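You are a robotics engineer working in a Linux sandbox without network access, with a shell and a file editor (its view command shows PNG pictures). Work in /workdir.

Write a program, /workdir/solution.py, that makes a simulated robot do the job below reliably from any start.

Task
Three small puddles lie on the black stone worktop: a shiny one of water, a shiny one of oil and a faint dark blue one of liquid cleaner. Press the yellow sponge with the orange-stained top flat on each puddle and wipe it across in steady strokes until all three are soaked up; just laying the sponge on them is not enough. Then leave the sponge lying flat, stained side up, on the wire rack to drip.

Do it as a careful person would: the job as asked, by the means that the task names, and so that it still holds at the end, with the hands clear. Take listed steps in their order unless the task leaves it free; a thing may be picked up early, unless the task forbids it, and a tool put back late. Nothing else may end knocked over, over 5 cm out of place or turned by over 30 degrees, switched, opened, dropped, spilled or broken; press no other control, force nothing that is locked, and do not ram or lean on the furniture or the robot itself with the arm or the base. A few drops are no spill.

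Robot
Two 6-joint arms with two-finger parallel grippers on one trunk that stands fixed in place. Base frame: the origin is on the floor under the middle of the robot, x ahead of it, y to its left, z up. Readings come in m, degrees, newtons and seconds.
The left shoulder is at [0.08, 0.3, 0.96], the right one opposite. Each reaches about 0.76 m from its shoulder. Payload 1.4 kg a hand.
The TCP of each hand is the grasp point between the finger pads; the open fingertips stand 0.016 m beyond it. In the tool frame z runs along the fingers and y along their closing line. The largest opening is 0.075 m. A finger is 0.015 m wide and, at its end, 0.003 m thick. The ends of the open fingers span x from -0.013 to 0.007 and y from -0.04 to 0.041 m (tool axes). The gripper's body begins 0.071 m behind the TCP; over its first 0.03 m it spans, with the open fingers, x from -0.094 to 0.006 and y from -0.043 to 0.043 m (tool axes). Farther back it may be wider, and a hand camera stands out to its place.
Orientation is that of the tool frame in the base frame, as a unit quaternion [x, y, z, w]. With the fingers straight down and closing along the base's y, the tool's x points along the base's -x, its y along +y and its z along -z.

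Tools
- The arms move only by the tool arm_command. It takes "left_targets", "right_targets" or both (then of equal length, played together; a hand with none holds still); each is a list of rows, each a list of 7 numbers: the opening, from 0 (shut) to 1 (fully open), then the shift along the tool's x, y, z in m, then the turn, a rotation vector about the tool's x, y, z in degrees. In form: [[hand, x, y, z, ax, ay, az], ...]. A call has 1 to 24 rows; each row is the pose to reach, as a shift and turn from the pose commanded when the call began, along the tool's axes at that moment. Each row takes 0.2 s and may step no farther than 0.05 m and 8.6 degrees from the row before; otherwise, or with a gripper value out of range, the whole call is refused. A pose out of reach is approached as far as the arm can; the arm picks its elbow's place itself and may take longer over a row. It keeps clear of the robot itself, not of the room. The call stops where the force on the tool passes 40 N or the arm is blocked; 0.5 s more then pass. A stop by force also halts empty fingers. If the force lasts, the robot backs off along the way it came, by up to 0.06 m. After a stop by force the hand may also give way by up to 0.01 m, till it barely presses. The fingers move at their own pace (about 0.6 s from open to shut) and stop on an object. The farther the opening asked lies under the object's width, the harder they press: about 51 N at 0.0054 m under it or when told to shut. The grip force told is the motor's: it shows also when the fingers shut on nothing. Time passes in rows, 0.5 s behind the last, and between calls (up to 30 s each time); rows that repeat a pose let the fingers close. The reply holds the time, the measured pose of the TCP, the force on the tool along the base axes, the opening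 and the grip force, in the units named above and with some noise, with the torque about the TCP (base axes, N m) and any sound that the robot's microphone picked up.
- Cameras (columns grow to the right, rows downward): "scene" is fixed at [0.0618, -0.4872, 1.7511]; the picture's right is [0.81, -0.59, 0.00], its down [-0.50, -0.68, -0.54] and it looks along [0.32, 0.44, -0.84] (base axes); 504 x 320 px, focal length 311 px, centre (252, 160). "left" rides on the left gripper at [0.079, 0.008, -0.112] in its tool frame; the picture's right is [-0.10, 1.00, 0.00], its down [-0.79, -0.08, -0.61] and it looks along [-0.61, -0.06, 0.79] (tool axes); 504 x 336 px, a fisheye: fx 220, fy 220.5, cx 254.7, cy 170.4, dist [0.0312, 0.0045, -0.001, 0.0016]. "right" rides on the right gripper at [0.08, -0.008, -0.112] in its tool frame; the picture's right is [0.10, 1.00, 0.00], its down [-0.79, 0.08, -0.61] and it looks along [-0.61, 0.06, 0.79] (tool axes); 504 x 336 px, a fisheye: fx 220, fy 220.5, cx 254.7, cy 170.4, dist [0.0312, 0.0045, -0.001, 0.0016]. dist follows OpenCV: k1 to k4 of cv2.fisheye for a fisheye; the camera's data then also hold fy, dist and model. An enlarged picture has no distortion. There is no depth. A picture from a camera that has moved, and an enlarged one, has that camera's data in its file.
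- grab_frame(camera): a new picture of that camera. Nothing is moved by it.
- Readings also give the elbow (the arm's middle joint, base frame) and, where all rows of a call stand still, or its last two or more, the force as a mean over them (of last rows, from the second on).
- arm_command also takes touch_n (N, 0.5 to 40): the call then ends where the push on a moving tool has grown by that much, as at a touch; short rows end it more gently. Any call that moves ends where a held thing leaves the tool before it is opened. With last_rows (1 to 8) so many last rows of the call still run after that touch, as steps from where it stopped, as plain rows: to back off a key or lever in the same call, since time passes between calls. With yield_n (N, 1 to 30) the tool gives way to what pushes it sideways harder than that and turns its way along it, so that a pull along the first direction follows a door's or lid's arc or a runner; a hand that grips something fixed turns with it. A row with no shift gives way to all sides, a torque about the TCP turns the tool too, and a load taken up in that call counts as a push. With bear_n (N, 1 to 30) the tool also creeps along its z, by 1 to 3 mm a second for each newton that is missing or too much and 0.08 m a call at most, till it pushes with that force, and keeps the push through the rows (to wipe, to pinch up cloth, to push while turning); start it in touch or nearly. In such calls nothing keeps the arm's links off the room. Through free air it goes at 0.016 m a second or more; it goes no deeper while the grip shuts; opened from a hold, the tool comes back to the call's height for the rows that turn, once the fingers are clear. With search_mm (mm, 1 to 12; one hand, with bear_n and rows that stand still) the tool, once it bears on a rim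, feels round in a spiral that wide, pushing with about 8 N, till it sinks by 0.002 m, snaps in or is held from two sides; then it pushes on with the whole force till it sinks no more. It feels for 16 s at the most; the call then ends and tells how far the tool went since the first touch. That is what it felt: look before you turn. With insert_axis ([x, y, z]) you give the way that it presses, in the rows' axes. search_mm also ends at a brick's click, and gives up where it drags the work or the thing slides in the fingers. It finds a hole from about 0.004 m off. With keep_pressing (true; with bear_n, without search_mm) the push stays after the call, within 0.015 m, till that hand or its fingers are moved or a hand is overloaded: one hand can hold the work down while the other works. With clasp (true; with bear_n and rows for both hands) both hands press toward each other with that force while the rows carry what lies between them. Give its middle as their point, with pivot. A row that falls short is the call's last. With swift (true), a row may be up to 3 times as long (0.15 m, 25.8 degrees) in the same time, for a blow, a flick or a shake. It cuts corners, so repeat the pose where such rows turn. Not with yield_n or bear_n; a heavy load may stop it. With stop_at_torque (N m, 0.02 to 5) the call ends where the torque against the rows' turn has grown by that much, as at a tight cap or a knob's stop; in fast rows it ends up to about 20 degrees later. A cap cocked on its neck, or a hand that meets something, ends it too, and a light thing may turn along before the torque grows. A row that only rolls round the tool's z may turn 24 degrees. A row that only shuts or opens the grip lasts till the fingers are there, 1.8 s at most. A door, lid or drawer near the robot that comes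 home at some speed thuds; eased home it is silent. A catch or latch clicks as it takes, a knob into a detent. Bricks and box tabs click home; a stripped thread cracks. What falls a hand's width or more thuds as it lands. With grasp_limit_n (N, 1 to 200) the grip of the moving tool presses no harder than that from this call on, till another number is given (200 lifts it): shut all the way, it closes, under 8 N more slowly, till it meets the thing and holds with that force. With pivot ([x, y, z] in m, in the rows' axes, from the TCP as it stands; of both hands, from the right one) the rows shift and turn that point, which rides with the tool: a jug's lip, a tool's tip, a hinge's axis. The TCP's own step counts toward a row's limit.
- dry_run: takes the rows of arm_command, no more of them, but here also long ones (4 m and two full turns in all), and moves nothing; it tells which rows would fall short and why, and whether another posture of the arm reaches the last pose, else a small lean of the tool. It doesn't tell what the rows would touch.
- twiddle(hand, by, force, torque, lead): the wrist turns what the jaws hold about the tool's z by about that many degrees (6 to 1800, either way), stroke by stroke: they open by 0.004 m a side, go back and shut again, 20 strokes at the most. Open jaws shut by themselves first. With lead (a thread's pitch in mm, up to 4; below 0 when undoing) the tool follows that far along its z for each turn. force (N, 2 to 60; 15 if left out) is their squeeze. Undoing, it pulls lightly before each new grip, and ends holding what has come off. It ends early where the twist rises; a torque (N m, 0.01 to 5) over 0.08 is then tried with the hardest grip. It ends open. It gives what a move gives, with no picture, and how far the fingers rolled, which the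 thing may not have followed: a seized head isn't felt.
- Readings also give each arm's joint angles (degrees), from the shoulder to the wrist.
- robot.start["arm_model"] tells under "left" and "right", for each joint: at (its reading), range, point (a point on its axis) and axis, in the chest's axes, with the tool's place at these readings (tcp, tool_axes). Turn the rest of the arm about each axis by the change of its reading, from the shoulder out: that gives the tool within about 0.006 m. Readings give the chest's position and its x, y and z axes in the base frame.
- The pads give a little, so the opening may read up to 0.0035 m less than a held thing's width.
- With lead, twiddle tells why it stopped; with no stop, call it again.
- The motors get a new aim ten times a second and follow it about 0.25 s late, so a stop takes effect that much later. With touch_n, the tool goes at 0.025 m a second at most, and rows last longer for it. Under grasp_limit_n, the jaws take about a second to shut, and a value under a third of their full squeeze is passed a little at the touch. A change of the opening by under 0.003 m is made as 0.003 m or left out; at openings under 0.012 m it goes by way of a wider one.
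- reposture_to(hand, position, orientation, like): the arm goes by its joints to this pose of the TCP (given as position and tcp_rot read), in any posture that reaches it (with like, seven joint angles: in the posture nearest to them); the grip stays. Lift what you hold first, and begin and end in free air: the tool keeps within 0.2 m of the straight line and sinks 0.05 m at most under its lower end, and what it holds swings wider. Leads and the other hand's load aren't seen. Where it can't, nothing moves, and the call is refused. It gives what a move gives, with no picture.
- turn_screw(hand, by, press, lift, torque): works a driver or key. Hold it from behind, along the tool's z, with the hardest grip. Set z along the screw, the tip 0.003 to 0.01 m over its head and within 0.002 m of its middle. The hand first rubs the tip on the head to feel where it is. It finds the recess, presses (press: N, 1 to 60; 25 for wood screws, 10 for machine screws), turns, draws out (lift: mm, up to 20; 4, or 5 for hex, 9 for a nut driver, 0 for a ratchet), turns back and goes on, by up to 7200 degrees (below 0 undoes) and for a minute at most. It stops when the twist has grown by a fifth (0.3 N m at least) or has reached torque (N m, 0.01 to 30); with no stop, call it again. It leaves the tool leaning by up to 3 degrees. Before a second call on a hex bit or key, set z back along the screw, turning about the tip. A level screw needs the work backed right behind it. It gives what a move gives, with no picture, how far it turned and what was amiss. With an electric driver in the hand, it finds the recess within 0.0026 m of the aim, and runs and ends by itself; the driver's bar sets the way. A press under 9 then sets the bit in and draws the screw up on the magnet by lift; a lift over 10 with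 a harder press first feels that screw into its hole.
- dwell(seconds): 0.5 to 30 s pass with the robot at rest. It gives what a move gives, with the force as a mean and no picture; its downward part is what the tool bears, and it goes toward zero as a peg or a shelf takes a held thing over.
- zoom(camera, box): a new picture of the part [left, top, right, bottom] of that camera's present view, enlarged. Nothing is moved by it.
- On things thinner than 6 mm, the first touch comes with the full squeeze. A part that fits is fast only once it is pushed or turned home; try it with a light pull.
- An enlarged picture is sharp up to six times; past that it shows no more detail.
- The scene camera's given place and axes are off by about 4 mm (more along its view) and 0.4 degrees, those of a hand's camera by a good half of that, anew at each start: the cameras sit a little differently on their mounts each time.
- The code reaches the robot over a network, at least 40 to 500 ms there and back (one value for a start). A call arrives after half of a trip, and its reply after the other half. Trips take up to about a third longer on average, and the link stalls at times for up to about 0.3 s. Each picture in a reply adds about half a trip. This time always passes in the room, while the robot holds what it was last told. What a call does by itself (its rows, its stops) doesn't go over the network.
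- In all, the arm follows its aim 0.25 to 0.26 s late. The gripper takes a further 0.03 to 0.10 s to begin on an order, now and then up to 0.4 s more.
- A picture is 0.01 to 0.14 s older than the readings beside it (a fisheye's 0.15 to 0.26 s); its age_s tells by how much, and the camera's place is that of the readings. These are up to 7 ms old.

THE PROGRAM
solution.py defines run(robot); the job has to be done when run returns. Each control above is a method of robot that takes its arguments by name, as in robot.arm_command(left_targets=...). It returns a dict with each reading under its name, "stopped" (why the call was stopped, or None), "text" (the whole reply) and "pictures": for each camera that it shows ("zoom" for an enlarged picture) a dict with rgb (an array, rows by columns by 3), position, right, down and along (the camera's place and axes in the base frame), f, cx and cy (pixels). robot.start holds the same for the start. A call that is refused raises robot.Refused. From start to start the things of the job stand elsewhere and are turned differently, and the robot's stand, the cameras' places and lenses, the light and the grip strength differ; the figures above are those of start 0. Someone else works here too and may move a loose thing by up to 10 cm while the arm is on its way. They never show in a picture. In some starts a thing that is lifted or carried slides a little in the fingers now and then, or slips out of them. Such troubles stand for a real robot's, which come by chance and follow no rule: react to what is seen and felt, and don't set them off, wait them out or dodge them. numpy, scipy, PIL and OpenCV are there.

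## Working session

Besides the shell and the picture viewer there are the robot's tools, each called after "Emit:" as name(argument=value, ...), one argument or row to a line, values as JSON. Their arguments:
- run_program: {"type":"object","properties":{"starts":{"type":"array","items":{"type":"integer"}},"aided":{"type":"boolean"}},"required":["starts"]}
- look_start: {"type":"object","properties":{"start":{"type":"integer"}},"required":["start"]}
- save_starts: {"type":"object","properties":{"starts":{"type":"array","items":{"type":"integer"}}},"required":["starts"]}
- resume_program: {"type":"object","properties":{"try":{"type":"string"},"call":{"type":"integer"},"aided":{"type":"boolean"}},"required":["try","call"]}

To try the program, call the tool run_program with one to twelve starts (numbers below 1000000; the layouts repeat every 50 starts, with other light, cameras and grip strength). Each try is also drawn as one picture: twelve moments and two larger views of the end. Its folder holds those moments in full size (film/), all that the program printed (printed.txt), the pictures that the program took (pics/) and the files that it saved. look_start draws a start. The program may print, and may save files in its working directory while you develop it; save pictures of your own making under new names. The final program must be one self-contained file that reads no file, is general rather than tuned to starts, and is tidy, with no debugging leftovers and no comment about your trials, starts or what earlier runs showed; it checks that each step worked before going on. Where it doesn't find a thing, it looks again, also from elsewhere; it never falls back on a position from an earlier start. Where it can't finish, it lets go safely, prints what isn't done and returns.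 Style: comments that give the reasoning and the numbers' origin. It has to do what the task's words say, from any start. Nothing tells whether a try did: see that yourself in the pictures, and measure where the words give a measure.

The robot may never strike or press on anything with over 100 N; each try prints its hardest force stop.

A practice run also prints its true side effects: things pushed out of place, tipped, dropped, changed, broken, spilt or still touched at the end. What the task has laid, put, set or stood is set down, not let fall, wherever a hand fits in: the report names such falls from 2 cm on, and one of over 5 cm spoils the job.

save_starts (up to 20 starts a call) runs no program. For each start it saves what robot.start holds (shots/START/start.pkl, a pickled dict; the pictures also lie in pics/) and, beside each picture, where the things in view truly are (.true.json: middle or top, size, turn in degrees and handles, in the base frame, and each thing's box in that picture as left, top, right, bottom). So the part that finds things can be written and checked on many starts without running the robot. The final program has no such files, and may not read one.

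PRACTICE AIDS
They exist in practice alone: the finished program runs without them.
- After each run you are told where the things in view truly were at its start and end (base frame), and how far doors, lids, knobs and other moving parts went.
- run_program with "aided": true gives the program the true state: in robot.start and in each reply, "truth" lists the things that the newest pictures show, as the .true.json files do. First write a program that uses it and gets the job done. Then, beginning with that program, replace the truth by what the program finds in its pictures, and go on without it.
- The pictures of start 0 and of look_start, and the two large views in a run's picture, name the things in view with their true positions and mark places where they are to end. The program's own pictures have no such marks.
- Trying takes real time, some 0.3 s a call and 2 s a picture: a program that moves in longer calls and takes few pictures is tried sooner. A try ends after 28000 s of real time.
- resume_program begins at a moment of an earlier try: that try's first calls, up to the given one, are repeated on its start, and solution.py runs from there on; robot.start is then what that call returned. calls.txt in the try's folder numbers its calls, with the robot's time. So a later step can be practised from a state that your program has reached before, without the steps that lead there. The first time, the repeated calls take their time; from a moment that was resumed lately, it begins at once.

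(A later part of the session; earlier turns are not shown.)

View /workdir/view/a.png

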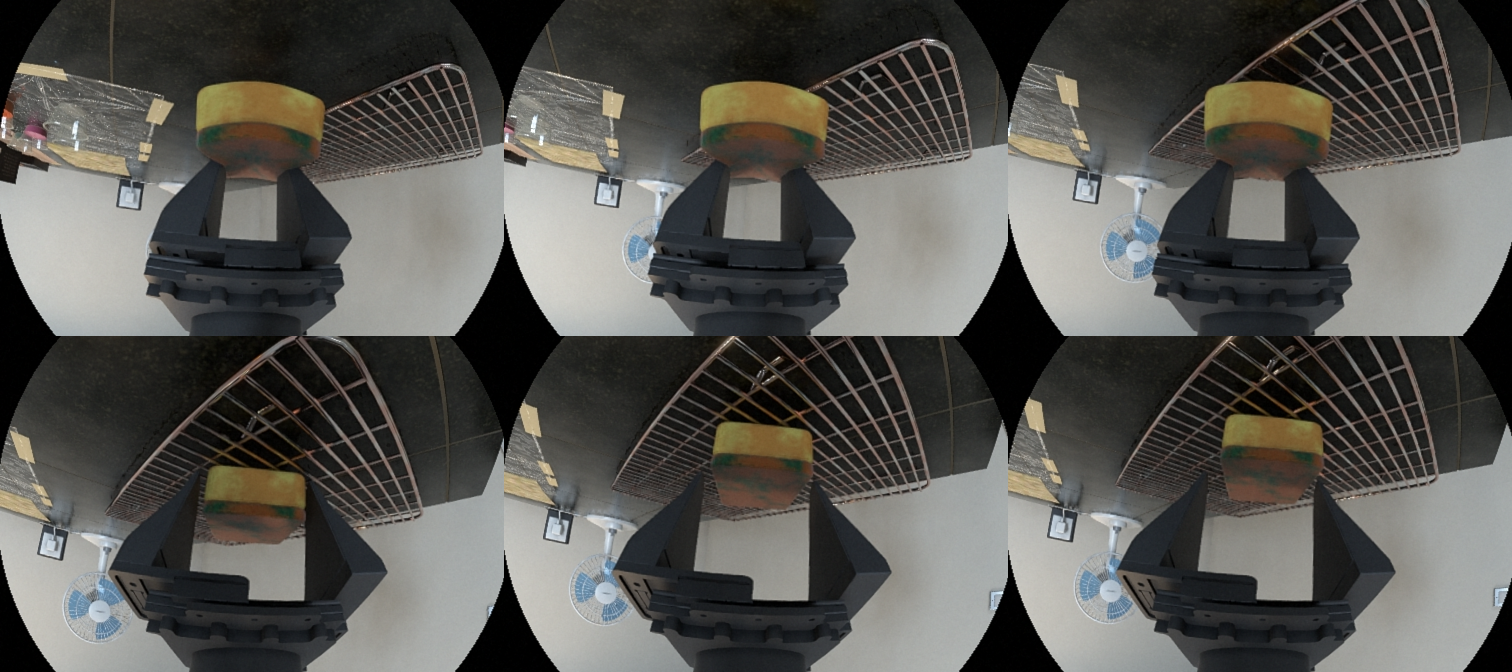

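```bash
cd /workdir/dev; ls parts parts_v5; wc -l parts/*; cat build.sh final.sh; cat parts/a_base.py
```

```text
parts:
a_base.py
b_sponge.py
c_map.py
d_puddle.py
dev.py
e_scene.py
f_grip.py
g_job.py

parts_v5:
a_base.py
b_sponge.py
c_map.py
d_puddle.py
dev.py
e_scene.py
f_grip.py
g_job.py
  250 parts/a_base.py
  174 parts/b_sponge.py
  119 parts/c_map.py
  102 parts/d_puddle.py
   34 parts/dev.py
  164 parts/e_scene.py
  219 parts/f_grip.py
  348 parts/g_job.py
 1410 total
cd /workdir/dev; cat parts/a_base.py parts/dev.py parts/b_sponge.py parts/c_map.py parts/d_puddle.py parts/e_scene.py parts/f_grip.py parts/g_job.py $@ > ../solution.py; python -c "import ast;ast.parse(open('../solution.py').read())"
cd /workdir/dev; cat parts/a_base.py parts/b_sponge.py parts/c_map.py parts/d_puddle.py parts/e_scene.py parts/f_grip.py parts/g_job.py | grep -v '# DEV' > ../solution.py; python -c "import ast;ast.parse(open('../solution.py').read())"; wc -l ../solution.py; awk 'length>120' ../solution.py
"""Wipes three puddles off a worktop with a sponge and leaves the sponge on the wire rack.

1. Find the rack, the sponge and the puddles. A puddle counts where two cameras agree on it.
2. Take the sponge by its long sides, guided by the hand's camera. If the arm can't take it
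   where it lies, first bring it nearer.
3. Press it down and draw it over each puddle in straight, overlapping strokes.
4. Put it aside, look at the worktop again and wipe up whatever is left.
5. Lay it on the rack, stand back and check how it lies.

Lengths are in metres and angles in degrees, in the base frame unless said otherwise.
A heading is a turn about the vertical from the base's x; the sponge's is that of its long axis.
"""

import contextlib
import itertools

import cv2
import numpy as np
from scipy import ndimage
from scipy.optimize import least_squares, minimize
from scipy.spatial.transform import Rotation

# Measured sizes of the things; where they stand is found anew in the pictures.
TABLE = 0.900                             # height of the worktop
SPONGE = np.array([0.094, 0.064, 0.034])  # length, width, thickness
RACK = np.array([0.38, 0.26, 0.018])      # length, width, height

# From the robot's description: the gripper's widest opening, and its fingertips in the tool's axes.
OPENING = 0.075
FINGERTIP = np.array([-0.003, 0.0, 0.016])

HOLDING = 3.0  # N of grip force, half of what the squeezed foam gives; with less, the fingers are empty
UP = np.array([0.0, 0.0, 1.0])


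class Setback(Exception):
    """A step didn't work: let go, look again and try anew."""


class GiveUp(Exception):
    """Trying anew won't help."""


# ---------------------------------------------------------------- geometry


def turn(axis, degrees):
    return Rotation.from_euler(axis, degrees, degrees=True).as_matrix()


def spin(vector):
    return Rotation.from_rotvec(vector, degrees=True).as_matrix()


def spin_of(rot):
    return Rotation.from_matrix(rot).as_rotvec(degrees=True)


def unit(heading):
    return turn("z", heading)[:, 0]


def heading_of(rot):
    """Heading of the sponge or of the tool, read from the y axis, which both keep about level."""
    return np.degrees(np.arctan2(-rot[0, 1], rot[1, 1]))


def folded(heading, to, period=180):
    """Of the headings that are alike for a symmetric thing, the one nearest to `to`."""
    return (heading - to + period / 2) % period - period / 2 + to


def tool_rotation(heading, tilt):
    """Fingers tilted from straight down towards the heading, closing across it."""
    return turn("z", heading) @ turn("y", -tilt) @ np.diag([-1.0, 1.0, -1.0])


def box_corners(centre, half, heading=0):
    signs = np.array(list(itertools.product((-1, 1), repeat=3)))
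    return centre + (signs * half) @ turn("z", heading).T


def sponge_corners(centre, heading):
    return box_corners(centre, SPONGE / 2, heading)


def project(picture, points):
    """Pixel (column, row) of each point, in a plain or a fisheye picture."""
    ray = np.asarray(points, float) - picture["position"]
    x, y, z = ray @ picture["right"], ray @ picture["down"], ray @ picture["along"]
    if picture.get("model") == "fisheye":
        r = np.hypot(x, y) + 1e-12
        theta = np.arctan2(r, z)
        scale = theta * (1 + sum(k * theta ** (2 * i + 2) for i, k in enumerate(picture["dist"]))) / r
    else:
        scale = 1 / np.maximum(z, 1e-3)
    fy = picture.get("fy", picture["f"])
    return np.stack([picture["cx"] + picture["f"] * x * scale, picture["cy"] + fy * y * scale], -1)


def along_ray(picture, points, height):
    """Where the camera's rays through the points meet a level plane."""
    ray = points - picture["position"]
    return picture["position"] + ray * (height - picture["position"][2]) / ray[..., 2:]


# ---------------------------------------------------------------- the arms


class Linkage:
    """An arm's geometry, from the robot's own model, to tell beforehand what the arm can reach.

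    The first joint swings a plane in which shoulder, elbow and wrist bend; the last two joints
    yaw and roll the tool. The model lists seven joints, of which the third stays at zero.
    """

    def __init__(self, start, hand):
        model = start["arm_model"][hand]
        point = np.array(model["point"]) + start["chest position"]
        axis = np.array(model["axis"])
        self.range = np.array(model["range"])[[1, 3, 4, 5, 6]]
        self.base = point[0] * [1, 1, 0]
        self.shoulder_out = np.linalg.norm((point[1] - point[0])[:2])
        self.shoulder_z = point[1][2]
        upper, fore = point[3] - point[1], point[4] - point[3]
        self.upper, self.fore = np.linalg.norm(upper), np.linalg.norm(fore)
        self.elbow_zero = model["at"][3] - np.degrees(np.arccos(upper @ fore / self.upper / self.fore))
        wrist = point[6] + axis[6] * ((point[5] - point[6]) @ axis[6])
        self.wrist_link = np.linalg.norm(wrist - point[4])
        self.wrist_in_tool = np.array(model["tool_axes"]) @ (wrist - model["tcp"] - start["chest position"])

    def solve(self, pos, rot):
        """How far the arm is from full stretch at this pose, and its joint angles from the shoulder on."""
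        wrist = pos + rot @ self.wrist_in_tool
        out = (wrist - self.base) * [1, 1, 0]
        radius = np.linalg.norm(out)
        out /= radius
        side, z = np.cross(UP, out), rot[:, 2]
        yaw = np.arcsin(np.clip(z @ side, -1, 1))
        pitch = np.arctan2(z @ out, -z[2])
        r = radius - self.wrist_link * np.sin(pitch) - self.shoulder_out
        h = wrist[2] + self.wrist_link * np.cos(pitch) - self.shoulder_z
        span = np.hypot(r, h)
        bend = np.arccos(np.clip((span**2 - self.upper**2 - self.fore**2) / (2 * self.upper * self.fore), -1, 1))
        shoulder = np.arctan2(r, h) - np.arctan2(self.fore * np.sin(bend), self.upper + self.fore * np.cos(bend))
        level = side - z * (z @ side)
        roll = np.arctan2(np.cross(level, rot[:, 1]) @ z, level @ rot[:, 1])
        shoulder, elbow = np.degrees(shoulder), np.degrees(bend) + self.elbow_zero
        joints = [shoulder, elbow, 180 - np.degrees(pitch) - shoulder - elbow, 90 - np.degrees(yaw), np.degrees(roll)]
        return self.upper + self.fore - span, np.array(joints)

    def spare(self, pos, rot):
        """Reach left over at this pose; a degree from a joint's limit counts as 2 mm."""
        slack, joints = self.solve(pos, rot)
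        return min(slack, 0.002 * np.min(np.minimum(joints - self.range[:, 0], self.range[:, 1] - joints)))


class Arm:
    """One arm, moved by poses in the base frame. `pos` and `rot` are as read, `aim_*` as commanded."""

    def __init__(self, robot, hand):
        self.robot, self.hand = robot, hand
        self.linkage = Linkage(robot.start, hand)
        self.outward = 1 if hand == "left" else -1
        self.opening = 1.0
        self.camera_offset = 0.0  # how far the camera sees its own fingers off to the side
        self.drift = np.zeros(3)  # how far this hand sees things from where the scene camera does
        self.last_drift = np.zeros(3)  # the same at the last look, even if that wasn't believed
        self.read(robot.start)
        self.aim_pos, self.aim_rot = self.pos, self.rot

    def read(self, reply):
        self.reply = reply; self.force = np.array(reply[self.hand + "_wrist_force"]); self.width = reply[self.hand + "_grip_width"]  # DEV
        self.pos = np.array(reply[self.hand + "_position"])
        self.rot = Rotation.from_quat(reply[self.hand + "_tcp_rot"]).as_matrix()
        self.grip_force = reply[self.hand + "_gripper_force"]

    def bearing(self, pos):
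        x, y, _ = pos - self.linkage.base
        return np.degrees(np.arctan2(y, x))

    def steps_through(self, poses, speed):
        """Poses for rows of 0.2 s along straight lines; 7 degrees a row stays under the limit of 8.6."""
        steps = []
        last_pos, last_rot = self.aim_pos, self.aim_rot
        for pos, rot in poses:
            # A row out of reach would leave the commanded pose unknown, so stay 2 mm short of full stretch.
            pos = pos - unit(self.bearing(pos)) * max(0, 0.002 - self.linkage.solve(pos, rot)[0])
            shift, twist = pos - last_pos, spin_of(last_rot.T @ rot)
            count = int(np.ceil(max(np.linalg.norm(shift) / (0.2 * speed), np.linalg.norm(twist) / 7, 1e-6)))
            steps += [(last_pos + shift * k, last_rot @ spin(twist * k)) for k in np.linspace(0, 1, count + 1)[1:]]
            last_pos, last_rot = pos, rot
        return steps

    def follow(self, poses, speed=0.2, settle=0, **options):
        """Goes through the poses and rests for `settle` rows. False if the robot reports its load lost."""
        steps = self.steps_through(poses, speed)
        steps += [steps[-1] if steps else (self.aim_pos, self.aim_rot)] * settle
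        for first in range(0, len(steps), 24):  # a call takes 24 rows at most
            chunk = steps[first:first + 24]
            rows = [np.r_[self.opening, self.aim_rot.T @ (pos - self.aim_pos), spin_of(self.aim_rot.T @ rot)].tolist()
                    for pos, rot in chunk]
            reply = self.robot.arm_command(**{self.hand + "_targets": rows}, **options)
            self.read(reply)
            self.aim_pos, self.aim_rot = chunk[-1]
            show(self)  # DEV
            if "out of reach" in reply["text"]: log("SHORT", [l for l in reply["text"].splitlines() if "out of reach" in l])  # DEV
            # Falling short isn't reported as a stop. With a degree counted as 4 mm, the soft joints
            # alone leave the tool up to 25 mm off its aim, and up to 10 cm while it presses and drags.
            gap = np.linalg.norm(self.pos - self.aim_pos) + 0.004 * np.linalg.norm(spin_of(self.rot.T @ self.aim_rot))
            fell_short = "out of reach" in reply["text"] and gap > (0.12 if "bear_n" in options else 0.03)
            if reply["stopped"] or fell_short:
                self.aim_pos, self.aim_rot = self.pos, self.rot
                if "left the tool" in (reply["stopped"] or ""):
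                    return False
                raise Setback(f"the {self.hand} arm " + ("fell short" if fell_short else "ran into something"))
        return True

    def move(self, pos, rot=None, **options):
        self.follow([(pos, self.aim_rot if rot is None else rot)], **options)

    def set_opening(self, width):
        self.opening = width / OPENING
        self.follow([], settle=3)  # 0.6 s, the fingers' time for their whole way

    def holds(self):
        """Whether the fingers press on something. A grip that has just given way gets a second to close again."""
        if self.grip_force < HOLDING:
            self.follow([], settle=5)
        return self.grip_force >= HOLDING

    def hold_height(self, height):
        """Goes by the height read, since the joints' friction leaves the tool up to 15 mm off its aim."""
        for _ in range(4):
            if abs(height - self.pos[2]) > 0.005:
                self.move(self.aim_pos + (height - self.pos[2]) * UP, speed=0.08)

    def swing_to(self, bearing):
        """Swings round the shoulder, drawn in and 14 cm up, clear of the worktop and of the other arm."""
        now = self.bearing(self.aim_pos)
        bearings = np.linspace(now, bearing, 2 + int(abs(bearing - now) / 25))
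        self.follow([(self.linkage.base + 0.28 * unit(b) + (TABLE + 0.14) * UP, tool_rotation(b, 12))
                     for b in bearings], speed=0.22)

    def stand_back(self):
        """Rises straight up from the worktop, then swings aside, out of the scene camera's way."""
        if self.pos[2] < TABLE + 0.09:
            self.move(self.aim_pos + (TABLE + 0.10 - self.pos[2]) * UP, speed=0.12)
        if abs(self.bearing(self.aim_pos) - 70 * self.outward) > 1:
            self.swing_to(70 * self.outward)
```

```bash
cd /workdir/dev; cat parts/f_grip.py
```

```text
# ---------------------------------------------------------------- with the sponge in hand

# The TCP's place in the sponge's axes. The fingers' slanted ends then hold it at its middle and
# stay 6 mm above its underside, so that only foam touches the stone.
GRIP = np.array([-0.005, 0.0, 0.009])
GRIP_WIDTH = 0.034  # squeezed to half its width, the foam gives 6 to 11 N and its ends stay flat
# The tool's tilt: more of it reaches farther, but past 46 the hand's camera comes too near the worktop.
TILTS = range(34, 47, 2)
# The sponge is carried low, so that it falls little if it slips: this far above the worktop or
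# the rack, which allows for its ends drooping by 6 mm and for the arm's height straying by 10.
OVER_TABLE, OVER_RACK = 0.018, 0.024
DROOP = 0.006
PRESS = 3.0  # N; enough to flatten the foam on the stone, while the drag stays within what the grip holds


def grip_pose(centre, axes, tilt, short=0):
    """The tool's pose on a sponge with these axes, so far short of its middle; it leans sideways with the sponge."""
    heading, _, roll = Rotation.from_matrix(axes).as_euler("ZYX", degrees=True)
    return centre + axes @ (GRIP - [short, 0, 0]), turn("z", heading) @ turn("x", roll) @ tool_rotation(0, tilt)


def see_end(arm, centre, rot):
    """The sponge's centre as the hand's camera sees it now, near the one given."""
    offset = arm.camera_offset * arm.rot[:, 1]
    return fit_end(Look(arm.robot, arm.hand).whole, centre + offset, rot) - offset


def clinging_side(arm):
    """1 or -1 if the sponge hangs on the fingertip on that side of the tool's y, else 0."""
    picture = Look(arm.robot, arm.hand).whole
    chroma, _ = sponge_colours(picture["rgb"], 1)
    pixels = np.argwhere(chroma)[:, ::-1]
    for side in -1, 1:
        tip = project(picture, arm.pos + arm.rot @ (FINGERTIP + [0, side * arm.opening * OPENING / 2, 0]))
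        # Hanging, its colours come within 15 pixels of the tip; lying 3 cm under the tips, it stays 30 off.
        log("  cling", side, np.sort(np.linalg.norm(pixels - tip, axis=1))[[0, 20]] if len(pixels) > 20 else None)  # DEV
        if np.sum(np.linalg.norm(pixels - tip, axis=1) < 21) > 20:
            return side
    return 0


def withdraw(arm):
    """Raises the fingers off the sponge, which a finger that rubs on the way can lift with it.

    They rise slowly and straight up, since on a slanted way the joints' friction pulls them aside.
    If the sponge comes along all the same, they put it back and try again with that finger farther off.
    """
    low = arm.aim_pos
    for tries_left in 2, 1, 0:
        arm.follow([(low + height * UP, arm.aim_rot) for height in (0.04, 0.07)], speed=0.03, settle=2)
        side = clinging_side(arm)
        if not (side and tries_left):
            return
        log("CLINGS", side)  # DEV
        low = low + 0.005 * side * arm.aim_rot[:, 1]
        arm.move(low, speed=0.05)


def release(arm):
    arm.set_opening(OPENING)
    withdraw(arm)


class Grip:
    """The sponge in a hand.

    The arm's readings are off by millimetres and degrees, and so is the scene camera. The pose read
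    at the grip, with the sponge at a place known from that camera, ties the two together.
    """

    def __init__(self, arm, scene, centre, heading):
        self.arm, self.scene = arm, scene
        self.place = centre, heading
        self.shift = arm.pos - centre - turn("z", heading) @ GRIP
        self.rot = scene.rack.resting(centre, heading)[1].T @ arm.aim_rot
        self.first_seen = self.last_seen = self.axes = None
        # How far the soft joints leave the tool behind its aim (shift, turn) under the drag of a stroke
        # towards the robot and of one to the right. These are first guesses; each stroke measures it anew.
        self.give = [(np.array([0.028, 0.008, 0]), np.array([2, -7, -1])),
                     (np.array([0.016, 0.022, 0]), np.array([3, -5, 2]))]

    def close(self, seen, axes):
        """Shuts the fingers and notes, in the tool's axes, how the sponge sits in them."""
        arm = self.arm
        arm.set_opening(GRIP_WIDTH)
        log("gripped", arm.width, arm.grip_force, self.shift)  # DEV
        if not arm.holds():
            raise Setback("the fingers shut on nothing")
        self.first_seen = self.last_seen = arm.rot.T @ (see_end(arm, seen, axes) - arm.pos)
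        self.axes = arm.rot.T @ axes

    def pose(self, centre, heading):
        """The tool's pose that has the sponge level at this place."""
        return centre + turn("z", heading) @ GRIP + self.shift, turn("z", heading) @ self.rot

    def check(self):
        """Looks whether the sponge has slid in the fingers; returns how much lower than usual it hangs."""
        arm = self.arm
        if not arm.holds():
            raise Setback("the sponge slipped out")
        self.last_seen = arm.rot.T @ (see_end(arm, arm.pos + arm.rot @ self.last_seen, arm.rot @ self.axes) - arm.pos)
        slid = self.axes.T @ (self.last_seen - self.first_seen)
        log("slid", slid, STRENGTH[-3:])  # DEV
        if np.linalg.norm(slid) > 0.02:  # by then the fingers hold only its rim
            raise Setback("the sponge slid in the fingers")
        return max(0, -slid[2] - DROOP)

    def carry(self, poses, **options):
        """Foam that relaxes in the fingers can read as a lost load too; the grip and the camera tell which it is."""
        for _ in range(3):
            if self.arm.follow(poses, **options) and self.arm.grip_force >= HOLDING:
                return
            log("flicker")  # DEV
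            self.check()
            poses = poses[-1:]
        raise Setback("the sponge keeps slipping")

    def carry_to(self, centre, heading):
        """Carries the sponge in stages, short ones near the light rack, with height and grip checked for each."""
        origin, old_heading = self.place

        def stages(length):
            shares = np.linspace(0, 1, 2 + int(np.linalg.norm(centre - origin) / length))
            return [(origin + (centre - origin) * k, old_heading + (heading - old_heading) * k) for k in shares]

        rack, arm = self.scene.rack, self.arm
        crosses = any(rack.overlap(*place) > -0.003 for place in stages(0.02))
        for place in stages(0.05 if crosses else 0.12)[1:]:
            high = crosses and max(rack.overlap(*self.place), rack.overlap(*place)) > -0.03
            height = TABLE + (RACK[2] + OVER_RACK if high else OVER_TABLE) + SPONGE[2] / 2 + GRIP[2] + self.shift[2]
            if arm.pos[2] < height - 0.01:  # the camera tells how far the sponge hangs only once it is lifted
                arm.hold_height(height)
            arm.hold_height(height + self.check())
            pos, rot = self.pose(*place)
            self.carry([(np.r_[pos[:2], arm.aim_pos[2]], rot)], speed=0.1)
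            self.place = place

    def lower(self):
        """Brings the sponge down where it is, till it rests on what lies under it."""
        height, _ = self.scene.rack.resting(*self.place)
        self.arm.hold_height(height + GRIP[2] + self.shift[2] - 0.002)

    def stroke(self, start, end, heading):
        """Presses the sponge down at `start`, draws it to `end` at a steady pace and lifts it."""
        arm = self.arm
        self.carry_to(start, heading)
        self.lower()
        pos, rot = self.pose(start, heading)
        press = {"bear_n": PRESS, "insert_axis": (rot.T @ -UP).tolist()}
        self.carry([], settle=4, **press)
        # The aim leads by what the joints give, so that the sponge stays flat and keeps to its lane.
        way = np.argmax(np.abs(end - start))
        lag, twist = self.give[way]
        lead, eased = np.r_[pos[:2], arm.aim_pos[2]] - lag, spin(-twist) @ rot
        # Drawn towards the robot, it slews at least 4 mm farther to the right than the readings show.
        draw = end - start + [0, 0.004 * (way == 0), 0]
        speed = (np.linalg.norm(lag) + np.linalg.norm(draw)) / 4.4  # 22 rows: one call, with no halt
        self.carry([(lead, eased), (lead + draw, eased)], speed=speed, **press)
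        self.place = end, heading
        self.give[way] = (np.clip(arm.pos - arm.aim_pos, -0.04, 0.04) * [1, 1, 0],
                          np.clip(spin_of(arm.rot @ arm.aim_rot.T), -9, 9))
        pos, rot = self.pose(end, heading)
        log("stroked", start, end, arm.pos - pos)  # DEV
        if np.linalg.norm(arm.pos - pos) > 0.03:  # half the sponge's width
            raise Setback("the sponge didn't get across")
        # Pressing has lowered the robot's own aim by some 25 mm, which the lift has to make up for.
        self.carry([(np.r_[pos[:2], arm.aim_pos[2] + 0.025 + OVER_TABLE], rot)], speed=0.08)
        arm.hold_height(pos[2] + OVER_TABLE)
        # So take the aim from the reading again: after a rise, friction holds the tool about 8 mm under it.
        arm.aim_pos = arm.pos + 0.008 * UP


def plan_strokes(wet, bare, rack, front):
    """Strokes (start, end, heading) of the sponge's middle that cover each set of wet points twice.

    They begin on dry stone beyond a puddle and are drawn towards the robot, because the soft arm pulls
    more steadily than it pushes. The second pass reaches wider and takes up what the first pushed aside.
    """
    heading = np.clip(folded(rack.heading, 0, 90), -10, 10)  # along the rack, to get close to it
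    axes = turn("z", heading)
    half_length, half_width, half_height = SPONGE / 2
    boxes = sorted((((points @ axes).min(0), (points @ axes).max(0)) for points in wet), key=lambda box: -box[1][0])
    # Other things may stand beyond the points known to be `bare`, so the sponge's far end stays within
    # 2 cm of those. Its middle stays within 2 cm of the `front`, up to which the worktop is known to reach.
    farthest, nearest = (bare @ axes)[:, 0].max() + 0.02 - half_length, front - 0.02

    def stroke(start, end):
        return axes @ [*start, TABLE + half_height], axes @ [*end, TABLE + half_height], heading

    def lanes(start, end, right, left):
        span = sorted((right + half_width, left - half_width))
        # A puddle may come within 15 mm of the rack, so the lanes may come within 3, about their own error.
        free = [y for y in np.arange(span[0], span[1] + 0.001, 0.001)
                if clears(rack, stroke((start, y), (end, y)), 0.003)]
        # At 4 cm apart the lanes overlap by a third. They go from left to right, away from the
        # rack, so that they squeeze no liquid under its rim, where the sponge can't follow.
        spaced = np.linspace(free[-1], free[0], 1 + int(np.ceil((free[-1] - free[0]) / 0.04))) if free else []
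        return [stroke((start, y), (end, y)) for y in spaced]

    first_pass, second_pass = [], []
    for (near, right, _), (far, left, _) in boxes:
        start = far + half_length + 0.003
        if start <= farthest:
            first_pass += lanes(start, max(nearest, near + 0.015), right - 0.015, left + 0.015)
        else:
            # With no room beyond it, sweep the puddle from its left; that pushes some liquid 2 cm on.
            middle = (near + far) / 2
            first_pass.append(stroke((middle, left + half_width + 0.004), (middle, right + half_width - 0.005)))
            start, right = farthest, right - 0.02
        end = min(start - 0.04, max(nearest, min(near - 0.01, start - 0.1)))  # 10 cm or more, where there is room
        second_pass += lanes(start, end, right - 0.028, left + 0.028)
    return first_pass + second_pass


def clears(rack, stroke, gap):
    start, end, heading = stroke
    return max(rack.overlap(start, heading), rack.overlap(end, heading)) < -gap
```

```bash
cd /workdir/dev; cat parts/g_job.py
```

```text
# ---------------------------------------------------------------- taking the sponge

ENTRY = 0.015  # the fingers go round the sponge this much too high, as the arm's height jumps when it stretches


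def reaches(arm, rack, centre, heading, tilt, short=0):
    """Whether the arm can hold the sponge over this place with 10 mm to spare for corrections."""
    pos, rot = grip_pose(centre, rack.resting(centre, heading)[1], tilt, short)
    return arm.linkage.spare(pos + arm.drift + OVER_TABLE * UP, rot) > 0.01


def camera_clears(rack, point, heading, tilt):
    """The hand's camera hangs 15 cm behind the fingertips, and past a tilt of 42 too low to pass over the rack."""
    return tilt <= 42 or rack.inset(point - 0.15 * unit(heading)) < -0.02


def can_grasp(arm, rack, centre, heading, tilt, short=0):
    """Whether the arm reaches the sponge, coming from 9 cm behind it, with fingers and camera clear of the rack."""
    fingers = box_corners(centre - short * unit(heading), [0.015, 0.042, 0], heading)
    # A finger that comes down on the rim leaves the grip too high, which does for towing but not for wiping.
    free = rack.inset(fingers).max() < (0 if short else -0.008) and all(
        camera_clears(rack, centre - back * unit(heading), heading, tilt) for back in (0, 0.09))
    raised = rack.inset(centre) > 0 or rack.props(centre, heading)
    return (free or raised) and reaches(arm, rack, centre, heading, tilt, short)


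def grasp_tilt(arm, rack, centre, heading, tilts, short=0):
    """The first of the tilts at which the arm can take the sponge, or None."""
    heading = folded(heading, arm.bearing(centre))
    return next((tilt for tilt in tilts if can_grasp(arm, rack, centre, heading, tilt, short)), None)


def handy_places(arm, scene, centre, heading, tilt):
    """Places on the worktop, and turns of the sponge, at which the arm can take it; the least change first.

    They lie beyond the worktop's known front but, as other things stand farther out, no farther than the
    sponge or its length. They still do if it ends up 15 mm too far out, 5 mm aside or turned by 6 degrees.
    """
    xs = np.arange(max(centre[0], scene.front + SPONGE[0]), scene.front, -0.02)
    changes = itertools.product(xs - centre[0], np.arange(-0.3, 0.31, 0.02), range(-60, 61, 15))
    for dx, dy, twist in sorted(changes, key=lambda change: np.hypot(*change[:2]) + 0.0007 * abs(change[2])):
        place = np.array([centre[0] + dx, centre[1] + dy, TABLE + SPONGE[2] / 2])
        if scene.rack.overlap(place, heading + twist) < -0.015 and all(
                grasp_tilt(arm, scene.rack, place + [0.015, aside, 0], heading + twist + turned, [tilt])
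                for aside in (-0.005, 0.005) for turned in (-6, 6)):
            yield place, twist


def sight(arm, rack, centre, heading):
    """The sponge's centre and axes as a hand hovering behind it sees them, if it is still at this place."""
    look = Look(arm.robot, arm.hand)
    if arm.opening == 1:
        arm.camera_offset = finger_offset(look.whole, arm.pos, arm.rot)
    _, expected = rack.resting(centre, heading)
    # The enlarged picture is the sharper one, but is exposed for the dark stone, which can wash the sponge out.
    pictures = [look.whole, *look.close_up(centre, [0.08, 0.08, 0.035])]
    fits = [fit_sponge(picture, mask, centre, expected, [0.02, 0.02, 0.015, 4, 4, 8])
            for picture in pictures if (mask := sponge_mask(picture, centre)) is not None]
    seen, axes, share = max(fits, key=lambda fit: fit[2], default=(centre, expected, 0))
    seen = seen - arm.camera_offset * arm.rot[:, 1]
    drift = expected @ axes.T @ (seen - arm.pos) - (centre - arm.pos)  # with the tool's misread turn taken out
    log("hand fit", seen - centre, spin_of(expected.T @ axes), [round(f[2], 2) for f in fits], arm.camera_offset, drift)  # DEV
    if share < 0.7 or drift[2] < -0.015:  # going by such a fit could run the hand into the worktop
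        raise Setback("the hand's camera doesn't make out the sponge")
    # The two cameras mostly agree within 15 mm. If they don't, the sponge may have been moved;
    # it hasn't if a new look with both gives the same difference.
    known, arm.last_drift = (arm.drift, arm.last_drift), drift
    if np.hypot(*drift[:2]) > 0.015 and np.linalg.norm(drift - known, axis=1).min() > 0.008:
        raise Setback("the sponge isn't where it was seen")
    arm.drift = drift
    return seen, axes


def go_round(arm, rack, centre, heading, tilt, short=0):
    """Brings the open fingers round the sponge; returns its centre and axes as the hand sees them.

    They have 5 mm to spare on each side, less than the arm's error, and a finger that lands on an edge
    would tip the sponge. So they come in from its end, with a look and a correction at every step.
    """
    pos, rot = grip_pose(centre, rack.resting(centre, heading)[1], tilt)
    above = pos - 0.09 * unit(heading) + 0.06 * UP
    arm.opening = 1.0
    arm.swing_to(arm.bearing(above))
    arm.move(above, rot, settle=2)
    first, axes = sight(arm, rack, centre, heading)
    _, rot = grip_pose(first, axes, tilt)

    def miss(back=0, high=0):
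        """The way, in the sponge's axes, to a place so far behind and above the grip."""
        return GRIP + [-back, 0, high] - axes.T @ (arm.pos - seen)

    def step(shift):
        arm.move(arm.aim_pos + axes @ shift, rot, speed=0.05, settle=3)  # the picture is older than its pose
        now = see_end(arm, seen, axes)
        log("  end", axes.T @ (now - first), axes.T @ (arm.pos - now) - GRIP, STRENGTH[-3:])  # DEV
        if np.linalg.norm(now - first) > 0.022:  # a misread turn of 6 degrees makes 12 mm over the way in
            raise Setback("the sponge moved as the fingers went round it")
        return now

    seen = first
    for back in 0.092, 0.079, 0.066:  # at the last, the fingertips are 10 mm short of its end
        seen = step(miss(back, ENTRY))
    for _ in range(3):
        if abs(miss()[1]) > 0.003:
            seen = step(miss() * [0, 1, 0])
    for back in np.linspace(0.066, short, 4)[1:]:
        seen = step(miss(back, ENTRY))
        if miss(back)[0] > 0.012:  # friction holds the arm back by a third of that
            raise Setback("the fingers don't get round the sponge")
    for _ in range(6):
        if not -0.002 < miss()[2] < 0.004:
            seen = step(np.clip(miss(), -0.009, 0.009) * [0, 1, 1])
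    log("entered")  # DEV
    return seen, axes


def tow(arm, rack, centre, heading, tilt, short, goal, twist):
    """Holds the sponge lightly, so far short of its middle, and draws it to the goal while turning it."""
    log("tow", arm.hand, centre, heading, tilt, short, goal - centre, twist)  # DEV
    go_round(arm, rack, centre, heading, tilt, short)
    arm.set_opening(0.046)  # a harder squeeze on its end would push it out of the fingers
    log("towing", arm.width, arm.grip_force)  # DEV
    start, start_rot = grip_pose(centre, rack.resting(centre, heading)[1], tilt, short)
    end, end_rot = grip_pose(goal, turn("z", heading + twist), tilt, short)
    end = end + arm.pos - start
    arm.hold_height(arm.pos[2] + 0.012)  # so that the fingertips don't rub
    arm.move(np.r_[end[:2], arm.aim_pos[2]], end_rot @ start_rot.T @ arm.aim_rot, speed=0.06)
    arm.hold_height(end[2])
    release(arm)


def nudge_path(arm, rack, centre, goal, twist):
    """Poses that turn the sponge and slide it a little towards the goal with the fingertips on its top, or None.

    Pulled at its top, the sponge may tip instead of sliding, the more easily the nearer the tips are
    to its edge. So they go 2 cm at most, too little to topple it, and less if they fall short of its middle.
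    """
    bearing = arm.bearing(centre)
    shares = np.linspace(0, 1, 7)
    headings = bearing + twist * (shares - 0.5)
    for short, tilt in itertools.product((0, 0.01, 0.02), range(24, 55, 2)):
        pull = (goal - centre) * (0.02 - short) / max(0.02, np.linalg.norm(goal - centre))
        tips = centre + SPONGE[2] / 2 * UP - short * unit(bearing) + np.outer(shares, pull * [1, 1, 0])
        rots = [tool_rotation(heading, tilt) for heading in headings]
        poses = [(tip - rot @ FINGERTIP, rot) for tip, rot in zip(tips, rots)]
        if (all(arm.linkage.spare(pos + arm.drift, rot) > 0.008 for pos, rot in poses)
                and all(camera_clears(rack, tip, heading, tilt) for tip, heading in zip(tips, headings))):
            log("nudge", arm.hand, centre, twist, short, tilt, pull)  # DEV
            return poses
    return None


def nudge(arm, rack, centre, heading, poses):
    """Moves the sponge along a nudge_path, with the fingertips 3 cm apart so that they can turn it."""
    pos, rot = poses[0]
    arm.opening = 0.03 / OPENING
    arm.swing_to(arm.bearing(centre))
    arm.move(pos + 0.06 * UP - 0.07 * unit(heading_of(rot)), rot, settle=2)
    sight(arm, rack, centre, heading)
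    arm.move(pos + arm.drift + 0.025 * UP)
    arm.hold_height(pos[2] + arm.drift[2] - 0.01)  # a dent of 1 cm gives the tips their hold
    log("pressed", arm.pos - pos - arm.drift, truth_now(arm.robot))  # DEV
    offset = arm.aim_pos - pos
    arm.follow([(pos + offset, rot) for pos, rot in poses], speed=0.04, settle=1)
    log("nudged", arm.pos - poses[-1][0] - arm.drift, truth_now(arm.robot))  # DEV
    withdraw(arm)


def parking_place(arm, scene, wet):
    """A place for the sponge near the wet points but 10 cm from them, where it neither hides nor tints any."""
    stone = np.any([view.stone for view in scene.first_views], axis=0)
    roomy = ndimage.distance_transform_edt(stone) * PITCH > 0.07  # half the sponge's diagonal and an error
    places = map_points(TABLE + SPONGE[2] / 2)[::10, ::10][roomy[::10, ::10]]
    for place in sorted(places, key=lambda place: np.linalg.norm(place - wet.mean(0))):
        if (place[0] > scene.front and np.linalg.norm(wet - place, axis=1).min() > 0.1
                and all(can_grasp(arm, scene.rack, place, 0, tilt) for tilt in TILTS)):
            return place, 0
    return None


def rack_place(arm, rack, tilt):
    """(Inset, centre, heading) of the place that the arm reaches farthest inside the rack; 5 cm is enough."""
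    places = [(rack.centre + rack.axes @ [x, y, SPONGE[2] / 2], heading)
              for x in np.arange(-0.13, 0.131, 0.01) for y in np.arange(-0.08, 0.081, 0.01)
              for heading in (0, -20 * arm.outward, -40 * arm.outward)]
    options = [(round(min(rack.inset(sponge_corners(*place)).min(), 0.05), 3), *place) for place in places]
    options.sort(key=lambda option: (-option[0], np.linalg.norm(option[1] - arm.linkage.base)))
    return next((option for option in options if reaches(arm, rack, *option[1:], tilt)), (-np.inf, None, None))


# ---------------------------------------------------------------- the job

ON_RACK = 0.012  # the sponge is on the rack if all of it lies this far inside; the cameras judge that to 1 cm


class Job:
    def __init__(self, robot):
        self.left, self.right = Arm(robot, "left"), Arm(robot, "right")
        self.scene = Scene(robot, {"left": self.left, "right": self.right})
        self.grip = None

    def persist(self, step, *arguments):
        """Does a step; after a setback it lets go and begins that step again."""
        for _ in range(8):
            try:
                return step(*arguments)
            except Setback as setback:
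                reason = str(setback)
                log("SETBACK", reason, truth_now(self.scene.robot))  # DEV
                self.let_go()
        raise GiveUp(reason)

    def let_go(self):
        """Sets the sponge down where it is, if it is still held, and opens the hand."""
        grip, self.grip = self.grip, None
        if grip:
            with contextlib.suppress(Setback):
                if grip.arm.holds():
                    grip.lower()
            with contextlib.suppress(Setback):
                release(grip.arm)

    def set_down(self, centre, heading):
        self.grip.carry_to(centre, heading)
        log("set down", centre, heading)  # DEV
        self.let_go()

    def bring_near(self, arm, tilt):
        """Tows the sponge to where the arm can take it; if no hand gets round it, nudges it till one does."""
        rack, (centre, heading) = self.scene.rack, self.scene.sponge
        helpers = sorted((self.left, self.right), key=lambda helper: np.linalg.norm(centre - helper.linkage.base))
        # At 28 mm short of the middle the fingers still hold 25 mm of the sponge. With no drag on the
        # soft wrist, the tool may tilt 4 degrees more than in wiping.
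        for short, helper in itertools.product((0, 0.014, 0.028), helpers):
            helper_tilt = grasp_tilt(helper, rack, centre, heading, range(40, 51, 2), short)
            heading = folded(heading, helper.bearing(centre))
            for place, twist in handy_places(arm, self.scene, centre, heading, tilt) if helper_tilt else ():
                if can_grasp(helper, rack, place, heading + twist, helper_tilt, short):
                    return tow(helper, rack, centre, heading, helper_tilt, short, place, twist)
        for helper in helpers:
            for place, twist in itertools.islice(handy_places(helper, self.scene, centre, heading, tilt), 3):
                poses = nudge_path(helper, rack, centre, place, twist)
                if poses:
                    return nudge(helper, rack, centre, heading, poses)
        raise GiveUp("the sponge lies out of reach")

    def take(self, arm, tilts):
        """Takes the sponge, as last surveyed, at the first of the tilts that will do, and returns that tilt."""
        for _ in range(8):
            rack, (centre, heading) = self.scene.rack, self.scene.sponge
            heading = folded(heading, arm.bearing(centre))
            tilt = grasp_tilt(arm, rack, centre, heading, tilts)
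            log("take", arm.hand, tilts, tilt)  # DEV
            if tilt and not rack.props(centre, heading):  # a leaning sponge would sit askew, so it is laid flat first
                seen, axes = go_round(arm, rack, centre, heading, tilt)
                self.grip = Grip(arm, self.scene, centre, heading)
                self.grip.close(seen, axes)
                return tilt
            self.bring_near(arm, tilts[-1])
            self.scene.survey()
        raise GiveUp("the sponge can't be brought within reach")

    def wipe_lane(self, stroke, tilts):
        if self.grip:
            self.scene.check_rack()
        else:
            self.scene.survey()
            self.take(self.right, tilts)
        if clears(self.scene.rack, stroke, 0):
            self.grip.stroke(*stroke)

    def move_sponge(self, centre, heading):
        if not self.grip:
            self.scene.survey()
            self.take(self.right, TILTS)
        self.set_down(centre, heading)

    def wipe_dry(self, puddles):
        """Wipes with the right hand, on whose side the puddles lie, till none of them shows any more."""
        wet = {liquid: np.vstack([spot.points for spot in pair]) for liquid, pair in puddles.items()}
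        bare = np.vstack(list(wet.values()))  # nothing stands where a puddle shows
        for _ in range(3):
            rack = self.scene.rack
            strokes = plan_strokes(wet.values(), bare, rack, self.scene.front)
            tilts = [tilt for tilt in TILTS
                     if all(reaches(self.right, rack, start, heading, tilt) for start, _, heading in strokes)]
            for stroke in strokes:
                self.persist(self.wipe_lane, stroke, tilts or TILTS[-1:])
            # A hand that holds the sponge would hide the worktop. With no room aside, it goes back where it lay.
            self.persist(self.move_sponge, *(parking_place(self.right, self.scene, bare) or self.scene.sponge))
            wet = self.persist(self.scene.still_wet, puddles)
            if not wet:
                return
        raise GiveUp(f"some {' and '.join(wet)} is left")

    def wipe_puddles(self):
        missing = list(LIQUIDS)
        while missing:
            puddles = self.persist(self.scene.find_puddles, missing)
            if not puddles:
                raise GiveUp(f"no {' or '.join(missing)} is to be seen")
            self.wipe_dry(puddles)
            missing = [liquid for liquid in missing if liquid not in puddles]
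            if missing:  # the sponge itself may hide a puddle, so it is moved to where another one was
                spot, _ = next(iter(puddles.values()))
                self.persist(self.move_sponge, spot.points.mean(0) + SPONGE[2] / 2 * UP, 0)

    def lies_on_rack(self):
        """Stands back and looks; the survey finds only a sponge that lies stained side up."""
        self.scene.survey()
        log("inset", self.scene.rack.inset(sponge_corners(*self.scene.sponge)).min())  # DEV
        return self.scene.rack.inset(sponge_corners(*self.scene.sponge)).min() > ON_RACK

    def lay_on_rack(self):
        if self.lies_on_rack():
            return
        insets = {arm: {tilt: rack_place(arm, self.scene.rack, tilt)[0] for tilt in TILTS}
                  for arm in (self.right, self.left)}
        # The right hand has just put the sponge down and can take it again as it lies, so it goes
        # first if it gets the sponge 28 mm inside, twice the error of setting it down.
        arm = max(insets, key=lambda arm: min(max(insets[arm].values()), 0.028))
        wanted = min(max(insets[arm].values()), 0.04)
        if wanted <= ON_RACK:
            raise GiveUp("the rack is out of reach")
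        tilt = self.take(arm, [tilt for tilt in TILTS if insets[arm][tilt] >= wanted])
        inset, *place = rack_place(arm, self.scene.rack, tilt)
        if inset <= ON_RACK:
            raise Setback("the rack has been moved")
        self.set_down(*place)
        if not self.lies_on_rack():
            raise Setback("the sponge doesn't lie well on the rack")

    def leave_on_rack(self):
        self.persist(self.lay_on_rack)


def run(robot):
    job = Job(robot)
    for step, name in (job.wipe_puddles, "wiping up the puddles"), (job.leave_on_rack, "laying the sponge on the rack"):
        try:
            step()
        except (GiveUp, robot.Refused) as reason:
            print(f"Not done: {name} ({reason}).")
            with contextlib.suppress(Setback, robot.Refused):
                job.let_go()
                job.scene.stand_back()
```

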